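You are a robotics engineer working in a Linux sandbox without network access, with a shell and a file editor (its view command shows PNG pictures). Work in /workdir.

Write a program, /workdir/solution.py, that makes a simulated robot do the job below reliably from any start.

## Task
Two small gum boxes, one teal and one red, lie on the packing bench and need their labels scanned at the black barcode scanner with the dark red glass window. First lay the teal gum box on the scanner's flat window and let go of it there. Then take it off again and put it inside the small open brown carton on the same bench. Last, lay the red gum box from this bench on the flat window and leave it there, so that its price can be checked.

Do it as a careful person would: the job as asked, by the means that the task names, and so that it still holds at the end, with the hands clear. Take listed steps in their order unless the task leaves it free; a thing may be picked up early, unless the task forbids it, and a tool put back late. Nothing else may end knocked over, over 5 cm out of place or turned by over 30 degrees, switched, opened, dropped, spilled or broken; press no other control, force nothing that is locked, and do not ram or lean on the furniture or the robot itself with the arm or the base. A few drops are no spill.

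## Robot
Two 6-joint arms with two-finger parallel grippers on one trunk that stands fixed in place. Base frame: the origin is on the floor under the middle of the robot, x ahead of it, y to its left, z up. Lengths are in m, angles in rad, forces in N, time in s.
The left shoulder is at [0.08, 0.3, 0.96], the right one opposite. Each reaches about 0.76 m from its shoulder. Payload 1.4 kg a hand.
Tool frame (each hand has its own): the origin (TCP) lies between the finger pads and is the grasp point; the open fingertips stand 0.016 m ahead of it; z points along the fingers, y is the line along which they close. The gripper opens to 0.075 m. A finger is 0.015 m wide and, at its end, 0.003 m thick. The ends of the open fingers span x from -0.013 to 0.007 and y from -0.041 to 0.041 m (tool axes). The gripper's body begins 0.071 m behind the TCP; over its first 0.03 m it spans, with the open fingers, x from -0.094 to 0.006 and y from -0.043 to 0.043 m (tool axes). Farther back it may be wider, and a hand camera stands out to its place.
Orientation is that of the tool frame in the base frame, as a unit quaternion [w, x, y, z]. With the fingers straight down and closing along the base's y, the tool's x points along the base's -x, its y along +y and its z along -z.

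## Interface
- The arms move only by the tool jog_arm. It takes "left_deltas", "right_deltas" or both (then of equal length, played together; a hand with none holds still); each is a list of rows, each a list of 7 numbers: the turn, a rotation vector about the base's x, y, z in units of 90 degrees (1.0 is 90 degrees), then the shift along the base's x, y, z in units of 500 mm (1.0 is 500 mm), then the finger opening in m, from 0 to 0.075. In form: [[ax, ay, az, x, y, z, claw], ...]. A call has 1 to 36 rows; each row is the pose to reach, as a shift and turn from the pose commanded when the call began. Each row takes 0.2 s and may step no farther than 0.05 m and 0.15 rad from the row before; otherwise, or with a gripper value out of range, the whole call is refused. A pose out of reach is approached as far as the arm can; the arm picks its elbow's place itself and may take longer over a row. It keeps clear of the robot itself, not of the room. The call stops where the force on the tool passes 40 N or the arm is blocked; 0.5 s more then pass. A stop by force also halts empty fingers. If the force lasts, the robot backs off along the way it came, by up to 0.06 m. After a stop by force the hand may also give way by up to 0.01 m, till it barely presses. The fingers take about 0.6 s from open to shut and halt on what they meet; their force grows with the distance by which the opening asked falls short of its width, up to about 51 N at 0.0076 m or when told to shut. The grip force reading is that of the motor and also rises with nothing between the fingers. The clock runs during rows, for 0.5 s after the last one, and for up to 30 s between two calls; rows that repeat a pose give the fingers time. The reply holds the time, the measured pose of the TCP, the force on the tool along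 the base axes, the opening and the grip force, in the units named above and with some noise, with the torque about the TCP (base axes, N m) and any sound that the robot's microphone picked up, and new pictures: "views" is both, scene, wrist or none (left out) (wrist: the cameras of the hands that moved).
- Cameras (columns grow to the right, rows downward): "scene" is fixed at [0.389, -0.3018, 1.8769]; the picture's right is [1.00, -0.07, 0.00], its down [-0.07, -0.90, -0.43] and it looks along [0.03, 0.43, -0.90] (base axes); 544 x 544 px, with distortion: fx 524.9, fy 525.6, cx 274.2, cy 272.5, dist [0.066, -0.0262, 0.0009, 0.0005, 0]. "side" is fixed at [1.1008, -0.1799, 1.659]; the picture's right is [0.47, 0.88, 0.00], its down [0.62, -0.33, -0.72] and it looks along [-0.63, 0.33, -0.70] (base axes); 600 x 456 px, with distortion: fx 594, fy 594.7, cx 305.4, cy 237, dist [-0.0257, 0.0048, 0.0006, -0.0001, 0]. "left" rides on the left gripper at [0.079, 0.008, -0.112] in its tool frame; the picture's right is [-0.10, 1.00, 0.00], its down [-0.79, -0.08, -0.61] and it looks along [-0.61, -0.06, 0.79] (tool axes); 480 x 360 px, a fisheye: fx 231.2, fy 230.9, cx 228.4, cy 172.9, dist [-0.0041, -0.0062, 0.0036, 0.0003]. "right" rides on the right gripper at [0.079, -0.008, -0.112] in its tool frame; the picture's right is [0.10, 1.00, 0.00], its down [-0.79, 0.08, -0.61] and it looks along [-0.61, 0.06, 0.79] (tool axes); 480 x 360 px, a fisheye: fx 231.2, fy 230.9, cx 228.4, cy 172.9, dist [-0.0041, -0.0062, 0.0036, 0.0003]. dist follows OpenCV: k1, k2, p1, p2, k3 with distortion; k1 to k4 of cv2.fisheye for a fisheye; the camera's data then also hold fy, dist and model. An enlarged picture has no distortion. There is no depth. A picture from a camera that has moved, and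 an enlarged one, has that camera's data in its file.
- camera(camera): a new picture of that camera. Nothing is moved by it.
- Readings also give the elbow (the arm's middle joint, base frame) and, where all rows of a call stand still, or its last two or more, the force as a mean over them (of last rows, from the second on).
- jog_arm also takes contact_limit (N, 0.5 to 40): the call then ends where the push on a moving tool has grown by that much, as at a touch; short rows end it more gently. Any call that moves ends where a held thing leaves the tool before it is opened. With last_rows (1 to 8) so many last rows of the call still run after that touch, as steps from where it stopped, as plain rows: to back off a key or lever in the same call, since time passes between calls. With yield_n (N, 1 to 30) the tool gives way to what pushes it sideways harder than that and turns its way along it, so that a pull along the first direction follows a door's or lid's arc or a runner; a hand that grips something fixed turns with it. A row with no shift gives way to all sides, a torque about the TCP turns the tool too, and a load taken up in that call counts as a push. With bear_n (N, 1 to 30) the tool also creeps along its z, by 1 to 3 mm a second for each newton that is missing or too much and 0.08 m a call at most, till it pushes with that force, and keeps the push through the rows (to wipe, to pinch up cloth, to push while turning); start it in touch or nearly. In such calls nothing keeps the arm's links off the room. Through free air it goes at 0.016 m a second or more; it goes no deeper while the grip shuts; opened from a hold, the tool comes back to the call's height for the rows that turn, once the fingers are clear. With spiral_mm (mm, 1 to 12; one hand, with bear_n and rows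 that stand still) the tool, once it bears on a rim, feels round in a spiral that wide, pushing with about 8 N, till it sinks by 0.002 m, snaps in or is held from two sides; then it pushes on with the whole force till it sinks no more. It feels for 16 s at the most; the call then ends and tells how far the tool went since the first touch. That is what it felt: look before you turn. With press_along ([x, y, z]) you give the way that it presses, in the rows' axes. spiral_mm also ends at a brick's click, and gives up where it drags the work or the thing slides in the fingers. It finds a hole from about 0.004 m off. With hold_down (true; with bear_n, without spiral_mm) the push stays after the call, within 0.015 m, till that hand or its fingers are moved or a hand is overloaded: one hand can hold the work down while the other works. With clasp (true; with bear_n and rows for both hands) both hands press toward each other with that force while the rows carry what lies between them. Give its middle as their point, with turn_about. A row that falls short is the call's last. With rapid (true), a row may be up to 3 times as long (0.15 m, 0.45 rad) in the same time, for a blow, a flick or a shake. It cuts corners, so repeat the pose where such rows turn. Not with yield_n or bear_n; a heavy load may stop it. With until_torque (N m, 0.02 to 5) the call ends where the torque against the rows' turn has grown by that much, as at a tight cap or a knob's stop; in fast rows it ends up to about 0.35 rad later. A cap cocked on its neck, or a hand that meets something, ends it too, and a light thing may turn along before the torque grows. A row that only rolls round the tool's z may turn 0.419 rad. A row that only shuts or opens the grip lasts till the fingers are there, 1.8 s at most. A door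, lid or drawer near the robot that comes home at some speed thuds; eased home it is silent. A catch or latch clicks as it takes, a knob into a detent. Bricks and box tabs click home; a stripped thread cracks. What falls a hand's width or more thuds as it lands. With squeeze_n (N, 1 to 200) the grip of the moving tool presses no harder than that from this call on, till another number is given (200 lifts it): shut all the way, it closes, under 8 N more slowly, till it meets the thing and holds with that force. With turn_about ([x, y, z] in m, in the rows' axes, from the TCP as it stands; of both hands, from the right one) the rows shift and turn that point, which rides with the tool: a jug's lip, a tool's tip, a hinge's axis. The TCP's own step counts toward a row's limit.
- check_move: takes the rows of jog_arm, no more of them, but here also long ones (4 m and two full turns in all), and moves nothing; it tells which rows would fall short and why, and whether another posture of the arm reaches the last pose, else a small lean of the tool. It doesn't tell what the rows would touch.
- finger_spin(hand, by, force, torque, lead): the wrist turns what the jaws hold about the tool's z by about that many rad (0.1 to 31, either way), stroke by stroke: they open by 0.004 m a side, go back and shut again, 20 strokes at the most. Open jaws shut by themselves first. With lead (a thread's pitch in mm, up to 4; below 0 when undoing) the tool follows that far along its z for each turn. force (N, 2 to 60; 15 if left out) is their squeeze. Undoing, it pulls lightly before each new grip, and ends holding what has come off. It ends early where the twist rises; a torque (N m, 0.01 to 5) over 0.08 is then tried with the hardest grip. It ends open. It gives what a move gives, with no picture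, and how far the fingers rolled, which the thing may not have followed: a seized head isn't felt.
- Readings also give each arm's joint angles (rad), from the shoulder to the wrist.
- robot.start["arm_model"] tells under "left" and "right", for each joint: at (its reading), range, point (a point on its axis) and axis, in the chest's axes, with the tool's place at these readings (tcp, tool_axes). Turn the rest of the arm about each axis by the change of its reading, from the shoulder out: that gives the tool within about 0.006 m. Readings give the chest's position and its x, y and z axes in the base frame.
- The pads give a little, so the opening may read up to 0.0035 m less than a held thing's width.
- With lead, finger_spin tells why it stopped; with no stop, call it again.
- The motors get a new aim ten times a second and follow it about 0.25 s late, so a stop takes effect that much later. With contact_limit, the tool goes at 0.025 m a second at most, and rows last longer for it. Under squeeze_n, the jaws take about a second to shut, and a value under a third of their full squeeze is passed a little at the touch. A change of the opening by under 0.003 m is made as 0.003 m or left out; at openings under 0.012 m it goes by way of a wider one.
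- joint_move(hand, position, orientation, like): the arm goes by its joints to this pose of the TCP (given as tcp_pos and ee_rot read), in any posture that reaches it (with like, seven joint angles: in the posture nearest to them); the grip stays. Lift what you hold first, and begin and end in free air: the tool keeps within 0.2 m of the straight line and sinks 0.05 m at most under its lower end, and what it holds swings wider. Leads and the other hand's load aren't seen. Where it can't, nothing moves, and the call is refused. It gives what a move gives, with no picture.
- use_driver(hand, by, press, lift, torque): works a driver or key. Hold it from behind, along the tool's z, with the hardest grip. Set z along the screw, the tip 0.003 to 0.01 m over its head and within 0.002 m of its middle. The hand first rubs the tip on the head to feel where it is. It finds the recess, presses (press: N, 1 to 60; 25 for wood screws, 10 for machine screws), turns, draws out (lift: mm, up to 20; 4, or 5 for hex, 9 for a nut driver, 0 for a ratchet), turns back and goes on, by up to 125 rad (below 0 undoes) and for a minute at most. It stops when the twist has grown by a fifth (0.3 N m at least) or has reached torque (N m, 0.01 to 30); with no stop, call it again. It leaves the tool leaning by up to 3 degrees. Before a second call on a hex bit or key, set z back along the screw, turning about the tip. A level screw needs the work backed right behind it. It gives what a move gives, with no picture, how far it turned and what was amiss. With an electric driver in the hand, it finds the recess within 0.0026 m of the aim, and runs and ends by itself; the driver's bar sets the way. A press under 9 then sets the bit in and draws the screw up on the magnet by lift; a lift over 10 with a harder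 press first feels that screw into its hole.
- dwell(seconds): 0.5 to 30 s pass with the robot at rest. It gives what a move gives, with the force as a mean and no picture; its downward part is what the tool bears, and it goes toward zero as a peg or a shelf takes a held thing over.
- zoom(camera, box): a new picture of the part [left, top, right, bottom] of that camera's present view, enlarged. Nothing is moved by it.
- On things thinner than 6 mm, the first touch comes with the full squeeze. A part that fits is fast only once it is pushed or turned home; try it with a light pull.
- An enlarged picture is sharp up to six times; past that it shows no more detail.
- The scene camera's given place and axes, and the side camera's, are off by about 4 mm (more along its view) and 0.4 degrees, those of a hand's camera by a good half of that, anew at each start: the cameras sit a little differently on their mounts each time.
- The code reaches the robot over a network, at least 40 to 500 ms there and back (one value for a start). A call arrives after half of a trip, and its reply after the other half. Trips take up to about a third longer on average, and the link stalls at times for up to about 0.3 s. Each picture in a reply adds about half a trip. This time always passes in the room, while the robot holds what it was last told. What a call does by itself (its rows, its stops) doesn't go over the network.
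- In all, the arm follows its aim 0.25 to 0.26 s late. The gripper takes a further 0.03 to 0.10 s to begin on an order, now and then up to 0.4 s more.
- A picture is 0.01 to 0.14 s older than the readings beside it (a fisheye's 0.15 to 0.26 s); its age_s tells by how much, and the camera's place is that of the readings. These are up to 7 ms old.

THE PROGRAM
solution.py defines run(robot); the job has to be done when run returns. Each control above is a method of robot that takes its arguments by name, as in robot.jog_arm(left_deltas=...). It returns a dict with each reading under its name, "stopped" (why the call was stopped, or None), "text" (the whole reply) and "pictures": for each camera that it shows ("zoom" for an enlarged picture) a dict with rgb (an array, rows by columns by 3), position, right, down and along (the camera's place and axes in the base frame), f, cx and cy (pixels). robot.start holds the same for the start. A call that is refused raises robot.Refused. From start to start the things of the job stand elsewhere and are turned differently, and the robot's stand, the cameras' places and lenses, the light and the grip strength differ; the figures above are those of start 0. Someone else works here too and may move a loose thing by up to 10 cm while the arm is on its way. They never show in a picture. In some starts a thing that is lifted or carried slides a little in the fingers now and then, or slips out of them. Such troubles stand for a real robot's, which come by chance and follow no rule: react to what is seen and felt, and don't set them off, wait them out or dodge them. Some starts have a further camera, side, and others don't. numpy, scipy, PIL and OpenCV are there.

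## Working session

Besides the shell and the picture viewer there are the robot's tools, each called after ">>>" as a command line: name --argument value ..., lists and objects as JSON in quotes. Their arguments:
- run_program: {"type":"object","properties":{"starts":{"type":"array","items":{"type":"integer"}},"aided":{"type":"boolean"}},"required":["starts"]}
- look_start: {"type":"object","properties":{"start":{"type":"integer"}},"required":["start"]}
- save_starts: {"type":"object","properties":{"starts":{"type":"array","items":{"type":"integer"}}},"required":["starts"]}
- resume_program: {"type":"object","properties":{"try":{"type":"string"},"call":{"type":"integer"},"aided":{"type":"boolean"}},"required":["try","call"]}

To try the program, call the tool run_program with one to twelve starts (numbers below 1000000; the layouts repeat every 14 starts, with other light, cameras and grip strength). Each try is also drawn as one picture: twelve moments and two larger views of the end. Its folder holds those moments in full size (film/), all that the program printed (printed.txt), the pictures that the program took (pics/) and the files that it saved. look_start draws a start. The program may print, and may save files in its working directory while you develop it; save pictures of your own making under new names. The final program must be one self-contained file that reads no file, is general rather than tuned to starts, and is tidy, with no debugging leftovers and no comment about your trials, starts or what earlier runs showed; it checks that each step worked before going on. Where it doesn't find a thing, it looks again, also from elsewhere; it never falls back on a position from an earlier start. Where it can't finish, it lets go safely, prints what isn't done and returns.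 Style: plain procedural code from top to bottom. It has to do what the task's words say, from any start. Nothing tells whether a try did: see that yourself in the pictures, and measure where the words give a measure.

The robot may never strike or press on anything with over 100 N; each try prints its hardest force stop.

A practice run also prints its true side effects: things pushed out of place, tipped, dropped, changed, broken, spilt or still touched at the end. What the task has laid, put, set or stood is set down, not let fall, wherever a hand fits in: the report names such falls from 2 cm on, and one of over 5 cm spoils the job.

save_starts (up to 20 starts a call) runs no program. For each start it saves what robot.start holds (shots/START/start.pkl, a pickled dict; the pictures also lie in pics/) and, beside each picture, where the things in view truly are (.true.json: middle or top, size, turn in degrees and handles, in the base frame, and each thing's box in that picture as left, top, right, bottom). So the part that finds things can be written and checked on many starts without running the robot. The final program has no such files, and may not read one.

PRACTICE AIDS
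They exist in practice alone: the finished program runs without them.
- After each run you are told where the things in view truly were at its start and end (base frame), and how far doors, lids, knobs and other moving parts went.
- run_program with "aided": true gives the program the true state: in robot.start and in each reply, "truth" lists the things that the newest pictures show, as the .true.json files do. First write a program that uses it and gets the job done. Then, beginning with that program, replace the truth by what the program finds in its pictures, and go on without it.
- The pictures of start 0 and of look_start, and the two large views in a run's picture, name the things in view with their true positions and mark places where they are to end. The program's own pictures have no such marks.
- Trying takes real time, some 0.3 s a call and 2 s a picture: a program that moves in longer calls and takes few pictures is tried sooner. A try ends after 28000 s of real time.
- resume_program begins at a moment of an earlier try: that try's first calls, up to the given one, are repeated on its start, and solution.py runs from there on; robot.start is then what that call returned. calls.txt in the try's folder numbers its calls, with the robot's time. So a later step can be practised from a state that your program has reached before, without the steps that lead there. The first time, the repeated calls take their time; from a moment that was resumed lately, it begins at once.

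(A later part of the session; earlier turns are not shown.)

View /workdir/pics/m_side0.png

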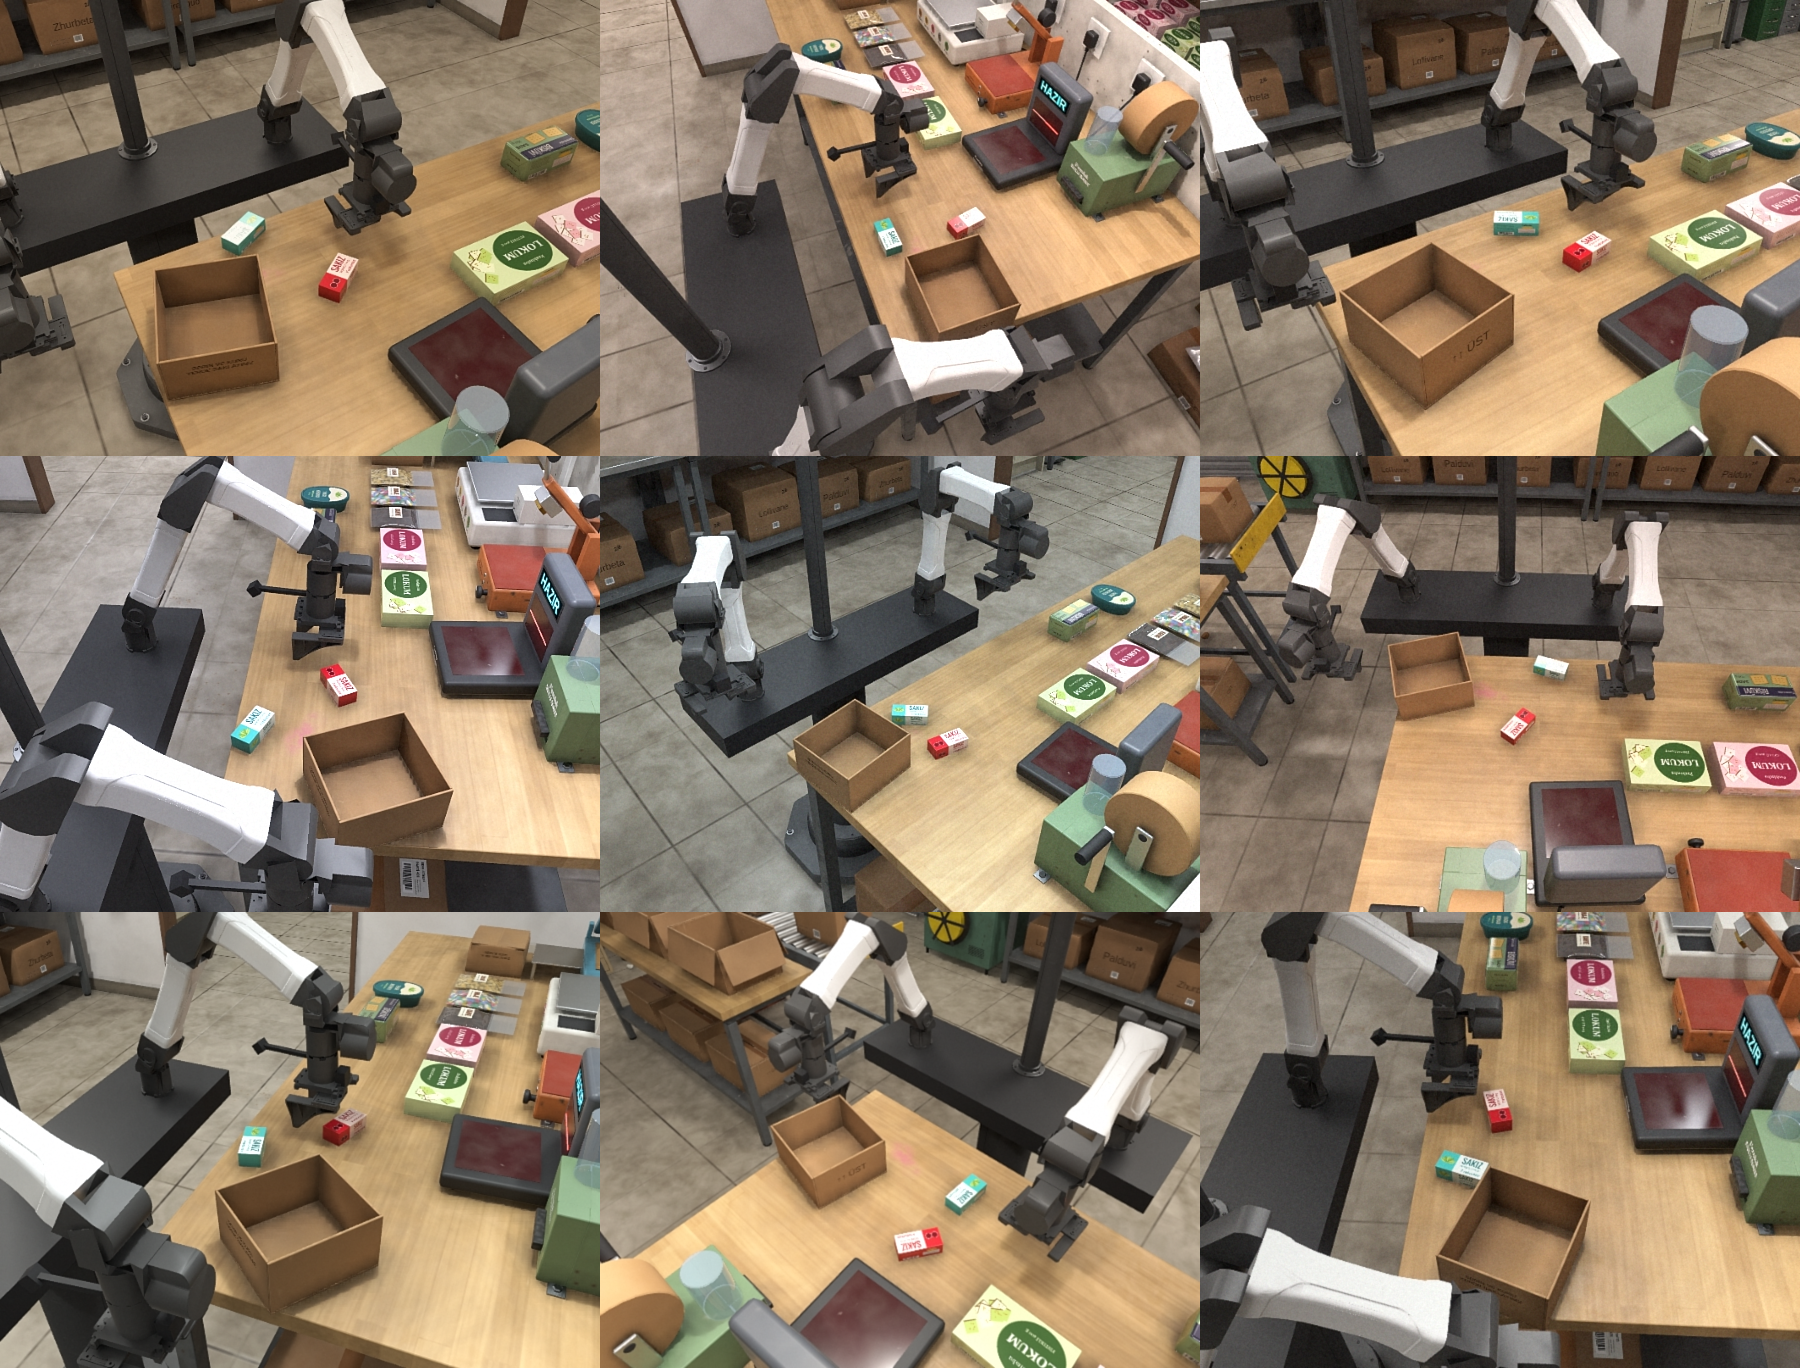

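```bash
cd /workdir; python3 -c "
import pickle,json,numpy as np
for i in range(20):
    d=pickle.load(open(f'shots/{i}/start.pkl','rb'))
    print(i,d['left_tcp_pos'],d['right_tcp_pos'],d['chest position'],len(d['pictures']),d['pictures']['scene']['position'],d['pictures']['scene']['f'],d['pictures']['scene']['rgb'].shape)
    seen={}
    for c in d['pictures']:
        for t in json.load(open(f'shots/{i}/pics/000_{c}.true.json'))['things']:
            seen[(t['name'],tuple(t.get('centre',t.get('top',[0]))))]=t
    s=''
    for t in sorted(seen.values(),key=lambda t:t['name']):
        if t['name'] not in ('gum box','order carton','price checker window'): continue
        if 'carton' in t['name'] and 'top' in t: continue
        s+=f\"  {t['name'][:5]} {t.get('centre',t.get('top'))} {t.get('yaw')}\"
    print(s)
    if i==2: print([t for t in seen.values() if 'size' not in t])
"
```

```text
0 [0.3976, 0.2991, 0.8856] [0.3983, -0.2997, 0.8849] [0.0, 0.0, 0.9602] 4 [ 0.389  -0.3018  1.8769] 524.9 (544, 544, 3)
  gum b [0.334, 0.095, 0.875] -61.0  gum b [0.514, 0.197, 0.875] 127.0  order [0.534, -0.039, 0.91] -16.0  price [0.772, 0.285, 0.9] -86.0
1 [0.3975, 0.303, 0.8854] [0.396, -0.2994, 0.8842] [0.0002, -0.0003, 0.9602] 4 [0.3293 0.2201 1.8965] 456.0 (544, 544, 3)
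  gum b [0.38, 0.135, 0.875] -88.0  gum b [0.569, 0.11, 0.875] 12.0  order [0.465, -0.072, 0.91] 90.0  price [0.772, 0.285, 0.9] -86.0
2 [0.3965, 0.2975, 0.8864] [0.3979, -0.2993, 0.8854] [-0.0, 0.0001, 0.9601] 4 [ 0.0508 -0.0777  2.1754] 719.7 (544, 544, 3)
  gum b [0.384, 0.138, 0.875] -124.0  gum b [0.525, 0.196, 0.875] 100.0  order [0.566, -0.133, 0.91] -167.0  price [0.772, 0.185, 0.9] -86.0
[{'name': 'date coder power switch', 'centre': [0.803, 0.41, 0.886], 'handles': [[0.8, 0.41, 0.886]], 'moves': 'turns', 'axis': [1.0, 0.0, 0.0], 'pivot': [0.82, 0.41, 0.886], 'now': 0.0, 'shut_open': [0.0, 90.0]}]
3 [0.3977, 0.2985, 0.8859] [0.3976, -0.3023, 0.8844] [0.0, -0.0, 0.96] 4 [0.369  0.0876 1.9425] 452.0 (544, 544, 3)
  gum b [0.338, 0.059, 0.875] 65.0  gum b [0.487, 0.186, 0.875] -62.0  order [0.55, -0.067, 0.91] -157.0  price [0.772, 0.285, 0.9] -86.0
4 [0.306, 0.2995, 1.0333] [0.2368, -0.4626, 1.034] [-0.0, 0.0001, 0.96] 4 [ 0.2014 -0.0097  1.9236] 484.2 (544, 544, 3)
  gum b [0.402, -0.066, 0.875] 46.0  gum b [0.532, -0.068, 0.875] 77.0  order [0.444, -0.267, 0.91] -84.0  price [0.772, 0.085, 0.9] -86.0
5 [0.3986, 0.303, 0.8856] [0.3781, -0.409, 0.885] [-0.0001, 0.0001, 0.96] 4 [ 0.2158 -0.1376  1.8991] 481.9 (544, 544, 3)
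  gum b [0.351, 0.134, 0.875] 72.0  gum b [0.537, 0.053, 0.875] -37.0  order [0.42, -0.169, 0.91] -72.0  price [0.772, 0.185, 0.9] -86.0
6 [0.3966, 0.2999, 0.8851] [0.3959, -0.2981, 0.8844] [0.0001, 0.0001, 0.9602] 4 [ 0.6134 -0.0945  1.9221] 511.8 (544, 544, 3)
  gum b [0.35, 0.166, 0.875] -74.0  gum b [0.486, 0.288, 0.875] 70.0  order [0.519, -0.037, 0.91] -129.0  price [0.772, 0.285, 0.9] -86.0
7 [0.3972, 0.3022, 0.8861] [0.3971, -0.3034, 0.8849] [-0.0, -0.0001, 0.9602] 4 [ 0.4681 -0.1623  1.8771] 533.5 (544, 544, 3)
  gum b [0.432, 0.138, 0.875] -3.0  gum b [0.586, 0.141, 0.875] -35.0  order [0.551, -0.139, 0.91] -102.0  price [0.772, 0.185, 0.9] -86.0
8 [0.3062, 0.2981, 0.886] [0.3975, -0.3001, 0.8855] [-0.0, 0.0, 0.9599] 4 [0.7092 0.0757 1.9041] 506.8 (544, 544, 3)
  gum b [0.382, 0.116, 0.875] -18.0  gum b [0.435, 0.264, 0.875] 105.0  order [0.481, -0.055, 0.91] -111.0  price [0.772, 0.285, 0.9] -86.0
9 [0.3964, 0.2999, 0.8863] [0.4971, -0.3013, 0.8766] [0.0, 0.0001, 0.96] 4 [0.4747 0.2044 1.9038] 503.7 (544, 544, 3)
  gum b [0.359, 0.058, 0.875] -23.0  gum b [0.516, 0.032, 0.875] 169.0  order [0.388, -0.157, 0.91] -2.0  price [0.772, 0.185, 0.9] -86.0
10 [0.398, 0.3029, 0.8851] [0.3974, -0.303, 0.8831] [0.0001, -0.0001, 0.9599] 4 [ 0.4316 -0.0539  1.921 ] 483.5 (544, 544, 3)
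  gum b [0.365, 0.102, 0.875] 112.0  gum b [0.548, 0.124, 0.875] 6.0  order [0.514, -0.131, 0.91] -16.0  price [0.772, 0.185, 0.9] -86.0
11 [0.3968, 0.3033, 0.8853] [0.3798, -0.4076, 0.885] [0.0001, 0.0001, 0.96] 4 [ 0.1644 -0.1213  1.8633] 537.9 (544, 544, 3)
  gum b [0.378, 0.067, 0.875] 123.0  gum b [0.534, 0.073, 0.875] -114.0  order [0.454, -0.165, 0.91] 160.0  price [0.772, 0.185, 0.9] -86.0
12 [0.3936, 0.3005, 0.8913] [0.3967, -0.2983, 0.8846] [0.0002, 0.0, 0.96] 4 [ 0.1654 -0.1197  2.2428] 719.7 (544, 544, 3)
  gum b [0.34, 0.111, 0.875] 153.0  gum b [0.473, 0.183, 0.875] -165.0  order [0.52, -0.093, 0.91] -90.0  price [0.772, 0.235, 0.9] -86.0
13 [0.3976, 0.3006, 0.8844] [0.4978, -0.2994, 0.873] [-0.0001, 0.0001, 0.9599] 4 [ 0.2577 -0.1679  1.8831] 545.7 (544, 544, 3)
  gum b [0.352, 0.071, 0.875] 173.0  gum b [0.45, 0.157, 0.875] -136.0  order [0.449, -0.143, 0.91] -162.0  price [0.772, 0.185, 0.9] -86.0
14 [0.3984, 0.3011, 0.8863] [0.3981, -0.3028, 0.8846] [0.0001, 0.0, 0.9599] 4 [ 0.4024 -0.0513  1.9437] 525.6 (544, 544, 3)
  gum b [0.334, 0.095, 0.875] -61.0  gum b [0.514, 0.197, 0.875] 127.0  order [0.534, -0.039, 0.91] -16.0  price [0.772, 0.285, 0.9] -86.0
15 [0.3975, 0.3003, 0.8852] [0.3941, -0.2995, 0.8844] [0.0002, 0.0001, 0.9599] 4 [ 0.4766 -0.0739  1.924 ] 499.6 (544, 544, 3)
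  gum b [0.38, 0.135, 0.875] -88.0  gum b [0.569, 0.11, 0.875] 12.0  order [0.465, -0.072, 0.91] 90.0  price [0.772, 0.285, 0.9] -86.0
16 [0.3968, 0.2991, 0.886] [0.3976, -0.3028, 0.8849] [-0.0, -0.0001, 0.9601] 4 [ 0.3478 -0.1892  1.8809] 553.4 (544, 544, 3)
  gum b [0.384, 0.138, 0.875] -124.0  gum b [0.525, 0.196, 0.875] 100.0  order [0.566, -0.133, 0.91] -167.0  price [0.772, 0.185, 0.9] -86.0
17 [0.398, 0.3005, 0.8857] [0.3978, -0.3012, 0.8844] [-0.0, 0.0001, 0.96] 4 [0.3805 0.0296 1.9448] 436.6 (544, 544, 3)
  gum b [0.338, 0.059, 0.875] 65.0  gum b [0.487, 0.186, 0.875] -62.0  order [0.55, -0.067, 0.91] -157.0  price [0.772, 0.285, 0.9] -86.0
18 [0.306, 0.3001, 1.0335] [0.2366, -0.4628, 1.0346] [0.0002, 0.0001, 0.96] 4 [ 2.0730e-01 -1.3000e-03  1.9254e+00] 482.0 (544, 544, 3)
  gum b [0.402, -0.066, 0.875] 46.0  gum b [0.532, -0.068, 0.875] 77.0  order [0.444, -0.267, 0.91] -84.0  price [0.772, 0.085, 0.9] -86.0
19 [0.3985, 0.2974, 0.8855] [0.3782, -0.4089, 0.8846] [0.0001, 0.0002, 0.9599] 4 [ 0.4659 -0.2688  1.9201] 517.0 (544, 544, 3)
  gum b [0.351, 0.134, 0.875] 72.0  gum b [0.537, 0.053, 0.875] -37.0  order [0.42, -0.169, 0.91] -72.0  price [0.772, 0.185, 0.9] -86.0
```

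```bash
mkdir -p /workdir/dev; cd /workdir; cat > dev/geo.py <<'E'
import numpy as np, cv2
def project(pic, pts):
    pts=np.asarray(pts,float)
    d=pts-pic['position']
    x,y,z=d@pic['right'],d@pic['down'],d@pic['along']
    k=pic.get('dist'); m=pic.get('model')
    if m=='fisheye':
        r=np.hypot(x,y)+1e-12; t=np.arctan2(r,z); t2=t*t
        s=t*(1+t2*(k[0]+t2*(k[1]+t2*(k[2]+t2*k[3]))))/r
        u,v=x*s,y*s
    else:
        u,v=x/z,y/z
        if k is not None:
            r2=u*u+v*v; s=1+r2*(k[0]+r2*(k[1]+r2*k[4]))
            u,v=u*s+2*k[2]*u*v+k[3]*(r2+2*u*u),v*s+k[2]*(r2+2*v*v)+2*k[3]*u*v
    return np.stack([pic['f']*u+pic['cx'],pic.get('fy',pic['f'])*v+pic['cy']],-1)
E
cat > solution.py <<'E'
import numpy as np, pickle
def project(pic, pts):
    pts=np.asarray(pts,float)
    d=pts-pic['position']
    x,y,z=d@pic['right'],d@pic['down'],d@pic['along']
    u,v=x/z,y/z
    return np.stack([pic['f']*u+pic['cx'],pic.get('fy',pic['f'])*v+pic['cy']],-1)
def run(robot):
    s=robot.start
    print(s.keys()); print(s['truth'])
    out={}
    T=s['truth']
    if isinstance(T,dict): T=T.get('things',T)
    for cam in ('scene','side'):
        pic=s['pictures'][cam]
        for name,p,h in (('hand',np.array(s['left_tcp_pos'])+[0.0,0,0.08],0.17),('win',[0.8,0.285,0.92],0.2),('gum',[0.487,0.186,0.875],0.08),('teal',[0.338,0.059,0.875],0.08),('carton',[0.55,-0.067,0.91],0.16)):
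            u,v=project(pic,p); r=h*pic['f']/np.linalg.norm(np.array(p)-pic['position'])
            try:
                z=robot.zoom(camera=cam,box=[int(u-r),int(v-r),int(u+r),int(v+r)])
                out[cam,name]=z['pictures']
                print(cam,name,[int(u-r),int(v-r),int(u+r),int(v+r)],{k:(w if k!='rgb' else w.shape) for k,w in z['pictures']['zoom'].items()},z['text'][:300])
            except robot.Refused as e: print('refused',e)
    r=robot.check_move(left_deltas=[[0,0,0,0,0,0.2,0.075],[0,-0.6,0,0.7,0,0.1,0.075],[0,-0.3,0,0.7,0,0.1,0.075]])
    print(r)
    z=robot.zoom(camera='left',box=[120,60,340,280]); out['left']=z['pictures']
    print({k:(w if k!='rgb' else w.shape) for k,w in z['pictures']['zoom'].items()})
    pickle.dump(out,open('zooms.pkl','wb'))
E
```

```text
(no output)
```

>>> run_program --starts '[3]' --aided true

```text
start 3: the program ran to its end; ended at 3 s after 12 calls; force stops 0; side effects: none; picture: runs/002_start3/film.png
truly, at the start (base frame, m): gum box middle [0.338, 0.059, 0.875], turned 65.0 degrees; price checker window top [0.772, 0.285, 0.9], turned -86.0 degrees; order carton top [0.55, -0.067, 0.863], turned -157.0 degrees; gum box middle [0.487, 0.186, 0.875], turned -62.0 degrees; order carton middle [0.55, -0.067, 0.91], turned -157.0 degrees; turkish delight box middle [0.63, 0.48, 0.88], turned -90.0 degrees; turkish delight box middle [0.63, 0.68, 0.88], turned -90.0 degrees
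truly, at the end (base frame, m): gum box middle [0.338, 0.059, 0.875], turned 65.0 degrees; price checker window top [0.772, 0.285, 0.9], turned -86.0 degrees; order carton top [0.55, -0.067, 0.863], turned -157.0 degrees; gum box middle [0.487, 0.186, 0.875], turned -62.0 degrees; order carton middle [0.55, -0.067, 0.91], turned -157.0 degrees; turkish delight box middle [0.63, 0.48, 0.88], turned -90.0 degrees; turkish delight box middle [0.63, 0.68, 0.88], turned -90.0 degrees
98, 188, 379, 270] {'position': array([ 0.4862, -0.6205,  1.656 ]), 'right': array([0.9968, 0.0802, 0.    ]), 'down': array([ 0.0566, -0.7038, -0.7081]), 'along': array([-0.0568,  0.7058, -0.7061]), 'f': 3178.8, 'cx': 116.7, 'cy': 270.6, 'age_s': 0.09, 'rgb': (453, 600, 3)} 5.53 times; it has an f, cx and cy of its own
side teal [209, 229, 297, 317] {'position': array([ 0.4862, -0.6205,  1.656 ]), 'right': array([0.9968, 0.0802, 0.    ]), 'down': array([ 0.0566, -0.7038, -0.7081]), 'along': array([-0.0568,  0.7058, -0.7061]), 'f': 2961.2, 'cx': 570.2, 'cy': 41.0, 'age_s': 0.106, 'rgb': (453, 600, 3)} 5.15 times; it has an f, cx and cy of its own
side carton [274, 227, 472, 425] {'position': array([ 0.4862, -0.6205,  1.656 ]), 'right': array([0.9968, 0.0802, 0.    ]), 'down': array([ 0.0566, -0.7038, -0.7081]), 'along': array([-0.0568,  0.7058, -0.7061]), 'f': 1311.7, 'cx': 144.9, 'cy': 22.7, 'age_s': 0.089, 'rgb': (453, 600, 3)} 2.28 times; it has an f, cx and cy of its own
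{'stopped': None, 'text': 'left hand would fall short: row 2, 3 (row 2: the arm is stretched; short by 0.01 m and 0.017 rad; no clear posture reaches the last pose from here)', 'left hand would fall short': 'row 2, 3 (row 2: the arm is stretched; short by 0.01 m and 0.017 rad; no clear posture reaches the last pose from here)', 'truth': [{'name': 'gum box', 'centre': [0.338, 0.059, 0.875], 'size': [0.085, 0.04, 0.03], 'yaw': 65.0, 'tilt': 0, 'foot_top_z': [0.86, 0.89]}, {'name': 'price checker window', 'top': [0.772, 0.285, 0.9], 'size': [0.19, 0.18], 'yaw': -86.0}, {'name': 'order carton', 'top': [0.55, -0.067, 0.863], 'size': [0.156, 0.146], 'yaw': -157.0}, {'name': 'gum box', 'centre': [0.487, 0.186, 0.875], 'size': [0.085, 0.04, 0.03], 'yaw': -62.0, 'tilt': 0, 'foot_top_z': [0.86, 0.89]}, {'name': 'order carton', 'centre': [0.55, -0.067, 0.91], 'size': [0.18, 0.17, 0.1], 'yaw': -157.0, 'tilt': 0, 'foot_top_z': [0.86, 0.96]}, {'name': 'turkish delight box', 'centre': [0.63, 0.48, 0.88], 'size': [0.17, 0.11, 0.04], 'yaw': -90.0, 'tilt': 0, 'foot_top_z': [0.86, 0.9]}, {'name': 'turkish delight box', 'centre': [0.63, 0.68, 0.88], 'size': [0.17, 0.11, 0.04], 'yaw': -90.0, 'tilt': 0, 'foot_top_z': [0.86, 0.9]}], 'pictures': {}}
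{'position': array([0.3186, 0.3066, 0.9977]), 'right': array([ 1.071e-01,  9.942e-01, -1.000e-04]), 'down': array([ 0.7835, -0.0844,  0.6157]), 'along': array([ 0.6121, -0.0661, -0.7881]), 'f': 421.9, 'cx': 235.5, 'cy': 247.5, 'age_s': 0.182, 'rgb': (480, 480, 3)}
```

```bash
cd /workdir; ls -R runs | head -60; head -c 2500 runs/002_start3/printed.txt; cat runs/002_start3/calls.txt | cut -c1-200; python3 -c "
import pickle,numpy as np
from PIL import Image
o=pickle.load(open('runs/002_start3/zooms.pkl','rb'))
m=Image.new('RGB',(1800,1100))
for k,key in enumerate([('scene','hand'),('scene','win'),('scene','gum'),('side','hand'),('side','win'),('side','teal')]):
    m.paste(Image.fromarray(o[key]['zoom']['rgb']),((k%3)*600,(k//3)*550))
m.save('pics/a.png')
"
```

```text
runs:
002_start3

runs/002_start3:
calls.txt
film
film.png
pics
printed.txt
solution.py
zooms.pkl

runs/002_start3/film:
00_0s.png
01_0s.png
02_0s.png
03_0s.png
04_0s.png
05_0s.png
06_3s.png
07_3s.png
08_3s.png
09_3s.png
10_3s.png
11_3s.png

runs/002_start3/pics:
000_left.json
000_left.png
000_right.json
000_right.png
000_scene.json
000_scene.png
000_side.json
000_side.png
001_zoom.json
001_zoom.png
002_zoom.json
002_zoom.png
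003_zoom.json
003_zoom.png
004_zoom.json
004_zoom.png
005_zoom.json
005_zoom.png
006_zoom.json
006_zoom.png
007_zoom.json
007_zoom.png
008_zoom.json
008_zoom.png
009_zoom.json
009_zoom.png
010_zoom.json
010_zoom.png
012_zoom.json
012_zoom.png
dict_keys(['stopped', 'text', 't', 'left_tcp_pos', 'left_ee_rot', 'left_ft_force', 'left_moment', 'left_grip_width', 'left_finger_force', 'left_joint angles', 'left_elbow', 'right_tcp_pos', 'right_ee_rot', 'right_ft_force', 'right_moment', 'right_grip_width', 'right_finger_force', 'right_joint angles', 'right_elbow', 'chest position', 'chest axes', 'truth', 'pictures', 'arm_model'])
[{'name': 'gum box', 'centre': [0.338, 0.059, 0.875], 'size': [0.085, 0.04, 0.03], 'yaw': 65.0, 'tilt': 0, 'foot_top_z': [0.86, 0.89]}, {'name': 'price checker window', 'top': [0.772, 0.285, 0.9], 'size': [0.19, 0.18], 'yaw': -86.0}, {'name': 'order carton', 'top': [0.55, -0.067, 0.863], 'size': [0.156, 0.146], 'yaw': -157.0}, {'name': 'gum box', 'centre': [0.487, 0.186, 0.875], 'size': [0.085, 0.04, 0.03], 'yaw': -62.0, 'tilt': 0, 'foot_top_z': [0.86, 0.89]}, {'name': 'order carton', 'centre': [0.55, -0.067, 0.91], 'size': [0.18, 0.17, 0.1], 'yaw': -157.0, 'tilt': 0, 'foot_top_z': [0.86, 0.96]}, {'name': 'turkish delight box', 'centre': [0.63, 0.48, 0.88], 'size': [0.17, 0.11, 0.04], 'yaw': -90.0, 'tilt': 0, 'foot_top_z': [0.86, 0.9]}, {'name': 'turkish delight box', 'centre': [0.63, 0.68, 0.88], 'size': [0.17, 0.11, 0.04], 'yaw': -90.0, 'tilt': 0, 'foot_top_z': [0.86, 0.9]}]
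scene hand [116, 178, 270, 332] {'position': array([0.369 , 0.0876, 1.9425]), 'right': array([ 0.4476, -0.8942,  0.    ]), 'down': array([-0.891, -0.446, -0.085]), 'along': array([ 0.076 ,  0.0381, -0.9964]), 'f': 1602.0, 'cx': 557.7, 'cy': 333.6, 'age_s': 0.089, 'rgb': (544, 544, 3)} 3.54 times; it has an f, cx and cy of its own
scene win [200, 27, 361, 188] {'position': array([0.369 , 0.0876, 1.9425]), 'right': array([ 0.4476, -0.8942,  0.    ]), 'down': array([-0.891, -0.446, -0.085]), 'along': array([ 0.076 ,  0.0381, -0.9964]), 'f': 1533.8, 'cx': 250.8, 'cy': 824.1, 'age_s': 0.105, 'rgb': (544, 544, 3)} 3.39 times; it has an f, cx and cy of its own
scene gum [225, 214, 292, 281] {'position': array([0.369 , 0.0876, 1.9425]), 'right': array([ 0.4476, -0.8942,  0.    ]), 'down': array([-0.891, -0.446, -0.085]), 'along': array([ 0.076 ,  0.0381, -0.9964]), 'f': 3672.9, 'cx': 399.5, 'cy': 474.6, 'age_s': 0.098, 'rgb': (544, 544, 3)} 8.13 times; it has an f, cx and cy of its own
scene teal [245, 294, 313, 362] {'position': array([0.369 , 0.0876, 1.9425]), 'right': array([ 0.4476, -0.8942,  0.    ]), 'down': array([-0.891, -0.446, -0.085]), 'along': array([ 0.076 ,  0.0381, -0.9964]), 'f': 3617.1, 'cx': 2331 0.1 s zoom
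2 0.4 s zoom
3 0.6 s zoom
4 0.9 s zoom
5 1.1 s zoom
6 1.4 s zoom
7 1.7 s zoom
8 1.9 s zoom
9 2.2 s zoom
10 2.4 s zoom
11 2.7 s check_move
12 2.8 s zoom
```

View /workdir/pics/a.png

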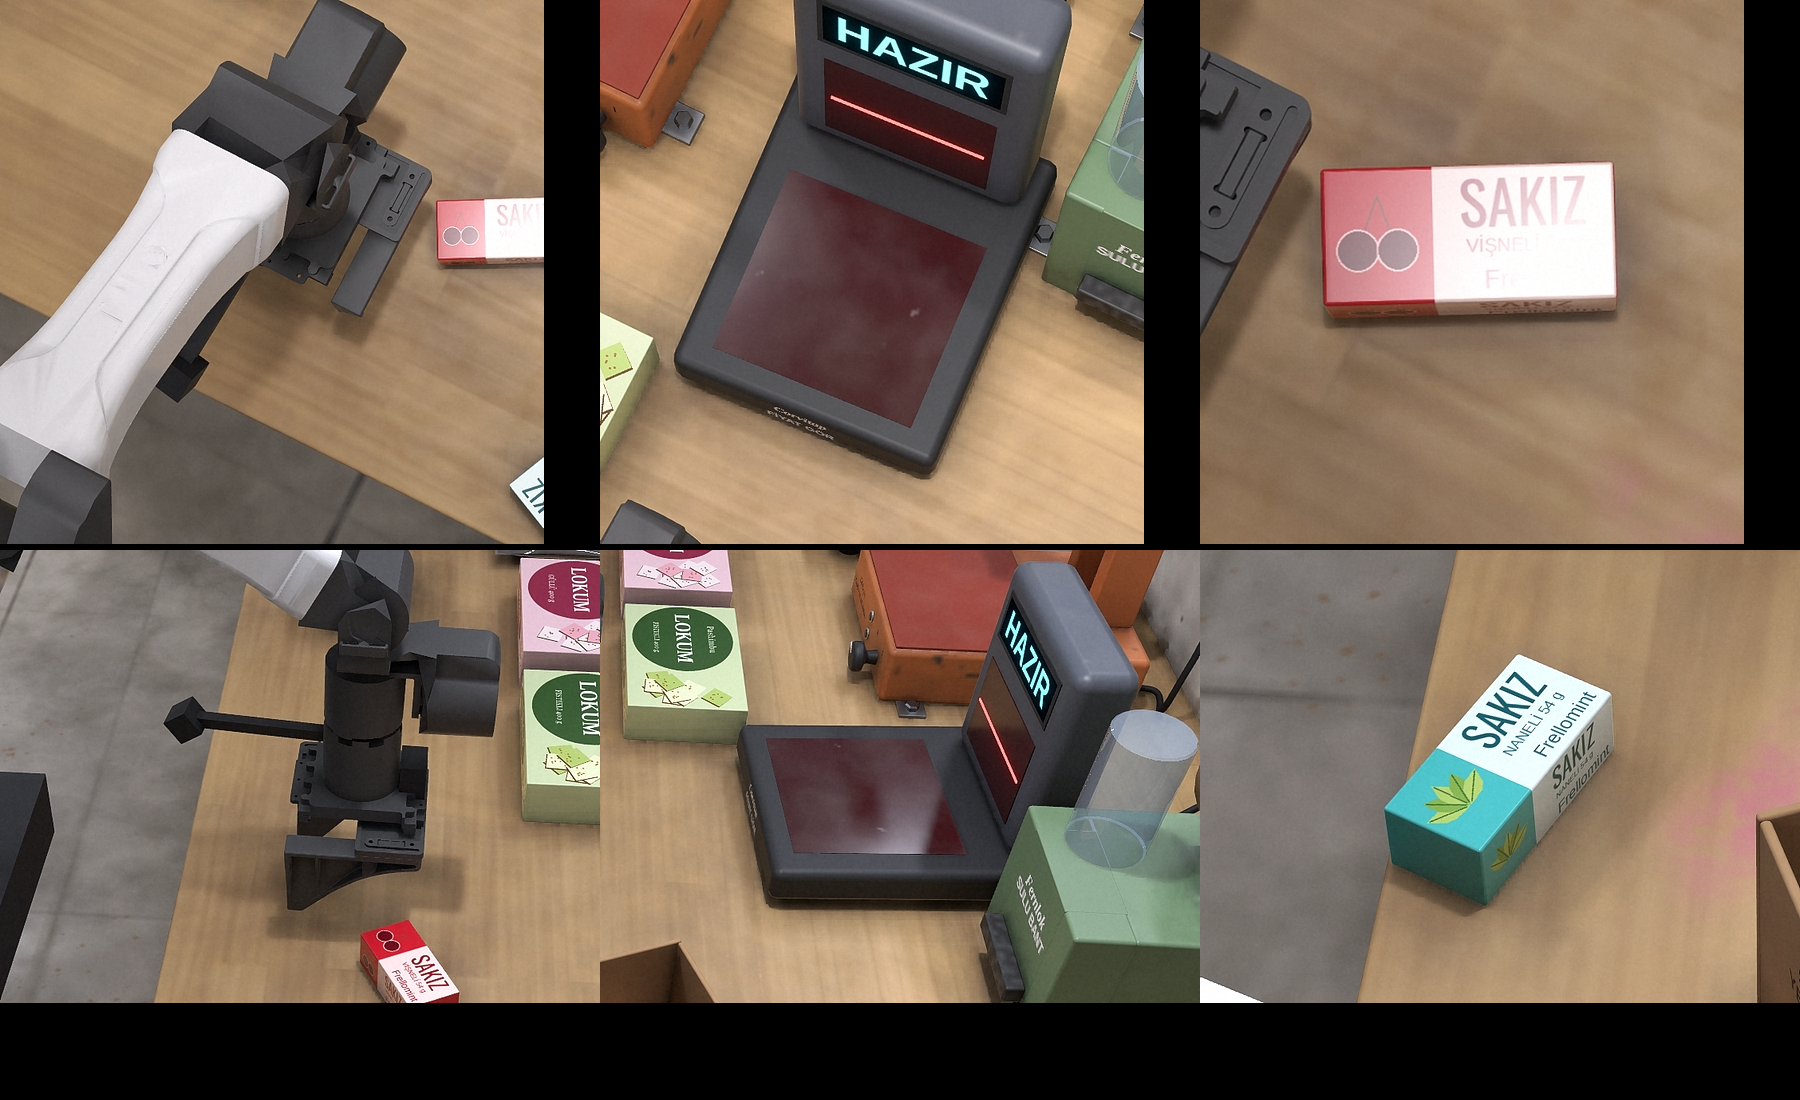

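```bash
cd /workdir; cat >> dev/geo.py <<'E'
def rays(pic,px):
    px=np.asarray(px,float)
    u=(px[...,0]-pic['cx'])/pic['f']; v=(px[...,1]-pic['cy'])/pic.get('fy',pic['f'])
    k=pic.get('dist')
    if pic.get('model')=='fisheye':
        rd=np.hypot(u,v)+1e-12; t=rd.copy()
        for _ in range(8):
            t2=t*t; t=rd/(1+t2*(k[0]+t2*(k[1]+t2*(k[2]+t2*k[3]))))
        x,y,z=u/rd*np.sin(t),v/rd*np.sin(t),np.cos(t)
    else:
        x,y=u,v
        if k is not None:
            for _ in range(8):
                r2=x*x+y*y; s=1+r2*(k[0]+r2*(k[1]+r2*k[4]))
                x,y=(u-2*k[2]*x*y-k[3]*(r2+2*x*x))/s,(v-k[2]*(r2+2*y*y)-2*k[3]*x*y)/s
        z=np.ones_like(x)
    d=x[...,None]*pic['right']+y[...,None]*pic['down']+z[...,None]*pic['along']
    return d/np.linalg.norm(d,axis=-1,keepdims=True)
def onplane(pic,px,z):
    d=rays(pic,px); return pic['position']+d*((z-pic['position'][2])/d[...,2])[...,None]
def tri(p1,a,p2,b):
    d1,d2=rays(p1,a),rays(p2,b)
    s=np.linalg.lstsq(np.stack([d1,-d2],1),p2['position']-p1['position'],rcond=None)[0]
    A=p1['position']+s[0]*d1;B=p2['position']+s[1]*d2
    return (A+B)/2,np.linalg.norm(A-B)
E
python3 -c "
import sys;sys.path.insert(0,'dev')
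from geo import *
import pickle
np.set_printoptions(precision=4,suppress=True)
o=pickle.load(open('runs/002_start3/zooms.pkl','rb'))
p=o['scene','win']['zoom'];q=o['side','win']['zoom']
g=onplane(p,[[190,170],[386,248],[318,426],[113,348]],0.9);print(g,g.mean(0),np.linalg.norm(g-np.roll(g,1,0),axis=1))
g=onplane(q,[[166,189],[321,189],[366,305],[194,303]],0.9);print(g,g.mean(0),np.linalg.norm(g-np.roll(g,1,0),axis=1))
print('base',onplane(p,[[74,358],[336,462],[456,166]],0.893))
print('laser',tri(p,[231,97],q,[379,150]),tri(p,[384,157],q,[417,233]))
print('disp',tri(p,[221,6],q,[415,43]),tri(p,[409,78],q,[463,123]), tri(p,[399,116],q,[446,186]))
print('tower top', onplane(q,[[420,15],[470,15],[535,135],[475,135]],1.07))
p=o['scene','hand']['zoom'];q=o['side','hand']['zoom']
print(tri(p,[185,375],q,[183,170]))
import json;print(json.load(open('runs/002_start3/pics/000_left.json')))
"
python3 -c "
import pickle,numpy as np
from PIL import Image
o=pickle.load(open('/workdir/runs/002_start3/zooms.pkl','rb'))
m=Image.new('RGB',(1700,550))
m.paste(Image.fromarray(o['scene','carton']['zoom']['rgb']),(0,0))
m.paste(Image.fromarray(o['side','carton']['zoom']['rgb']),(550,0))
m.paste(Image.fromarray(o['left']['zoom']['rgb']),(1160,0))
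m.save('/workdir/pics/a.png')
"
```

```text
[[0.8448 0.374  0.9   ]
 [0.8555 0.2247 0.9   ]
 [0.7187 0.2103 0.9   ]
 [0.7047 0.3637 0.9   ]] [0.7809 0.2932 0.9   ] [0.1405 0.1497 0.1375 0.154 ]
[[0.6947 0.3554 0.9   ]
 [0.8321 0.3665 0.9   ]
 [0.8434 0.2163 0.9   ]
 [0.7046 0.2075 0.9   ]] [0.7687 0.2864 0.9   ] [0.1483 0.1378 0.1506 0.1391]
base [[0.6882 0.3868 0.893 ]
 [0.7035 0.1883 0.893 ]
 [0.9355 0.2077 0.893 ]]
laser (array([0.8717, 0.3568, 0.9546]), np.float64(0.011181441702243961)) (array([0.8797, 0.2462, 0.9555]), np.float64(0.010912218877335865))
disp (array([0.8704, 0.3603, 1.0572]), np.float64(0.006339830577910825)) (array([0.8752, 0.2367, 1.0674]), np.float64(0.005037490596540535)) (array([0.884 , 0.2416, 1.006 ]), np.float64(0.007269821239432407))
tower top [[0.8714 0.3793 1.07  ]
 [0.9116 0.3826 1.07  ]
 [0.9187 0.2204 1.07  ]
 [0.8756 0.2169 1.07  ]]
(array([0.3158, 0.3058, 1.0094]), np.float64(0.01105477268939954))
{'position': [0.3186, 0.3068, 0.9977], 'right': [0.1065, 0.9943, -0.0001], 'down': [0.7837, -0.0839, 0.6156], 'along': [0.612, -0.0657, -0.7881], 'f': 231.2, 'cx': 228.4, 'cy': 172.9, 'fy': 230.9, 'dist': [-0.0041, -0.0062, 0.0036, 0.0003], 'model': 'fisheye', 'age_s': 0.184}
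```

View /workdir/pics/a.png

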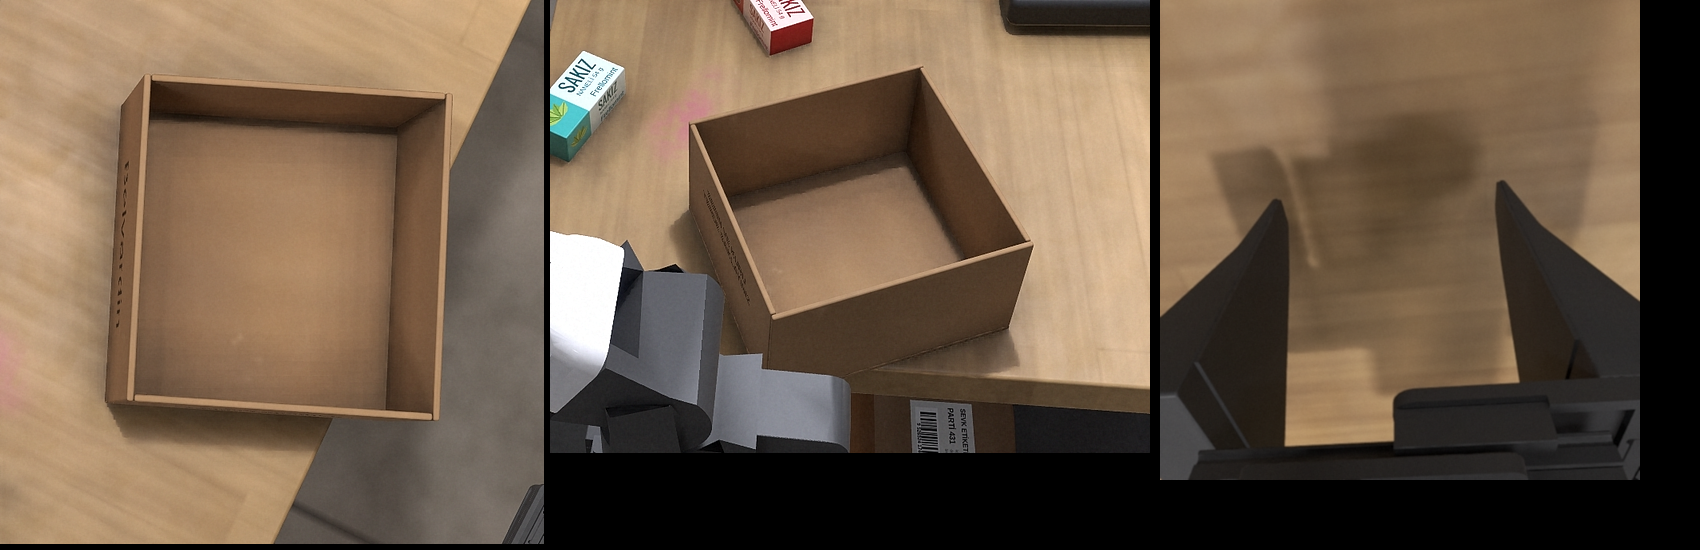

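```bash
cd /workdir; cat > dev/t1.py <<'E'
import sys;sys.path.insert(0,'/workdir/dev')
from geo import *
import pickle
from scipy.spatial.transform import Rotation as Rot
np.set_printoptions(precision=4,suppress=True)
for i in (0,4,9):
  d=pickle.load(open(f'shots/{i}/start.pkl','rb'))
  for h in ('left','right'):
    m=d['arm_model'][h];P=np.array(m['point']);A=np.array(m['axis']);R=np.array(m['tool_axes']).T
    W=P[6]+A[6]*((P[5]-P[6])@A[6])
    print(h,P[0],np.hypot(*(P[1]-P[0])[:2]),P[1][2],np.linalg.norm(P[3]-P[1]),np.linalg.norm(P[4]-P[3]),np.linalg.norm(W-P[4]),R.T@(W-m['tcp']),m['at'])
d=pickle.load(open('shots/0/start.pkl','rb'))
print('trunk',onplane(d['pictures']['scene'],[[160,183],[157,490],[53,188]],0.9), onplane(d['pictures']['side'],[[315,103],[350,150],[130,215]],0.9))
print(tri(d['pictures']['scene'],[160,183],d['pictures']['side'],[349,148]))
print('edge',onplane(d['pictures']['scene'],[[226,440],[213,10],[540,420]],0.86))
o=pickle.load(open('runs/002_start3/zooms.pkl','rb'))
d=pickle.load(open('shots/3/start.pkl','rb'))
p=np.array(d['left_tcp_pos']);R=Rot.from_quat(d['left_ee_rot'],scalar_first=True).as_matrix()
w=0.075
def box(x,y,z): return np.array([[a,b,c] for a in x for b in y for c in z])
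parts=[]
for s in (1,-1):
    parts.append(np.vstack([box([-.013,.007],[s*w/2,s*(w/2+.0035)],[.016]),box([-.088,.007],[s*w/2,s*(w/2+.032)],[-.053,-.075])]))
parts.append(box([-.094,.006],[-.043,.043],[-.071,-.101]))
parts.append(box([.074,.098],[-.003,.021],[-.11,-.134]))
parts.append(box([-.015,.08],[0,.008],[-.11,-.125]))
ims=[]
for k in ('scene','side'):
    pic=o[k,'hand']['zoom'];im=cv2.resize(pic['rgb'],None,fx=1.6,fy=1.6)
    im=(255*(im/255.)**0.6).astype(np.uint8)
    for q in parts:
        uv=project(pic,p+q@R.T)*1.6
        cv2.polylines(im,[cv2.convexHull(uv.astype(np.int32))],True,(0,255,0),1)
    ims.append(im[:720])
cv2.imwrite('pics/a.png',np.hstack(ims)[...,::-1])
E
python3 dev/t1.py
```

```text
left [ 0.06    0.3    -0.0409] 0.020000000000000004 0.0 0.26403556578612664 0.2522494995039633 0.07400533210170891 [-0.0441 -0.0001 -0.1664] [0.00035, 0.46583, 0.0, 1.6256, 1.04737, 1.56416, -0.00489]
right [ 0.06   -0.3    -0.0409] 0.020000000000000004 0.0 0.26399123091496807 0.2522123311814869 0.07393923130588895 [-0.044  -0.     -0.1663] [-0.00175, 0.46635, 0.0, 1.62874, 1.04039, 1.56382, -0.00436]
left [ 0.06    0.3    -0.0409] 0.020000249998437525 0.0 0.26400990511721334 0.25227021227247576 0.0740858070775064 [-0.044  -0.0001 -0.1662] [-0.00454, 0.08308, 0.0, 1.52524, 1.52856, 1.55963, -0.00489]
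right [ 0.06   -0.3    -0.0409] 0.019961212388028962 0.0 0.2639840525486341 0.25222202520795045 0.07399676814459014 [-0.044   0.     -0.1663] [-0.63251, 0.02496, 0.0, 1.58458, 1.52961, 1.57568, -0.62762]
left [ 0.06    0.3    -0.0409] 0.020000000000000004 0.0 0.26403531960705556 0.2522632553504374 0.07402345371283249 [-0.044   0.0001 -0.1664] [-0.00227, 0.46513, 0.0, 1.62508, 1.05348, 1.56521, -0.00471]
right [ 0.06   -0.3    -0.0409] 0.020000249998437525 0.0 0.26399717801522044 0.2522645635042703 0.0740643437548886 [-0.0439 -0.0001 -0.1663] [-0.00454, 0.9067, 0.0, 0.92642, 1.30411, 1.56539, -0.00593]
trunk [[ 0.1847  0.4056  0.9   ]
 [ 0.1941 -0.2288  0.9   ]
 [-0.0491  0.4079  0.9   ]] [[ 0.0189  0.4157  0.9   ]
 [ 0.2201  0.3925  0.9   ]
 [ 0.2036 -0.0853  0.9   ]]
(array([0.1797, 0.4192, 0.874 ]), np.float64(0.0084238100518345))
edge [[ 0.3105 -0.1513  0.86  ]
 [ 0.3143  1.0021  0.86  ]
 [ 0.8959 -0.1545  0.86  ]]
```

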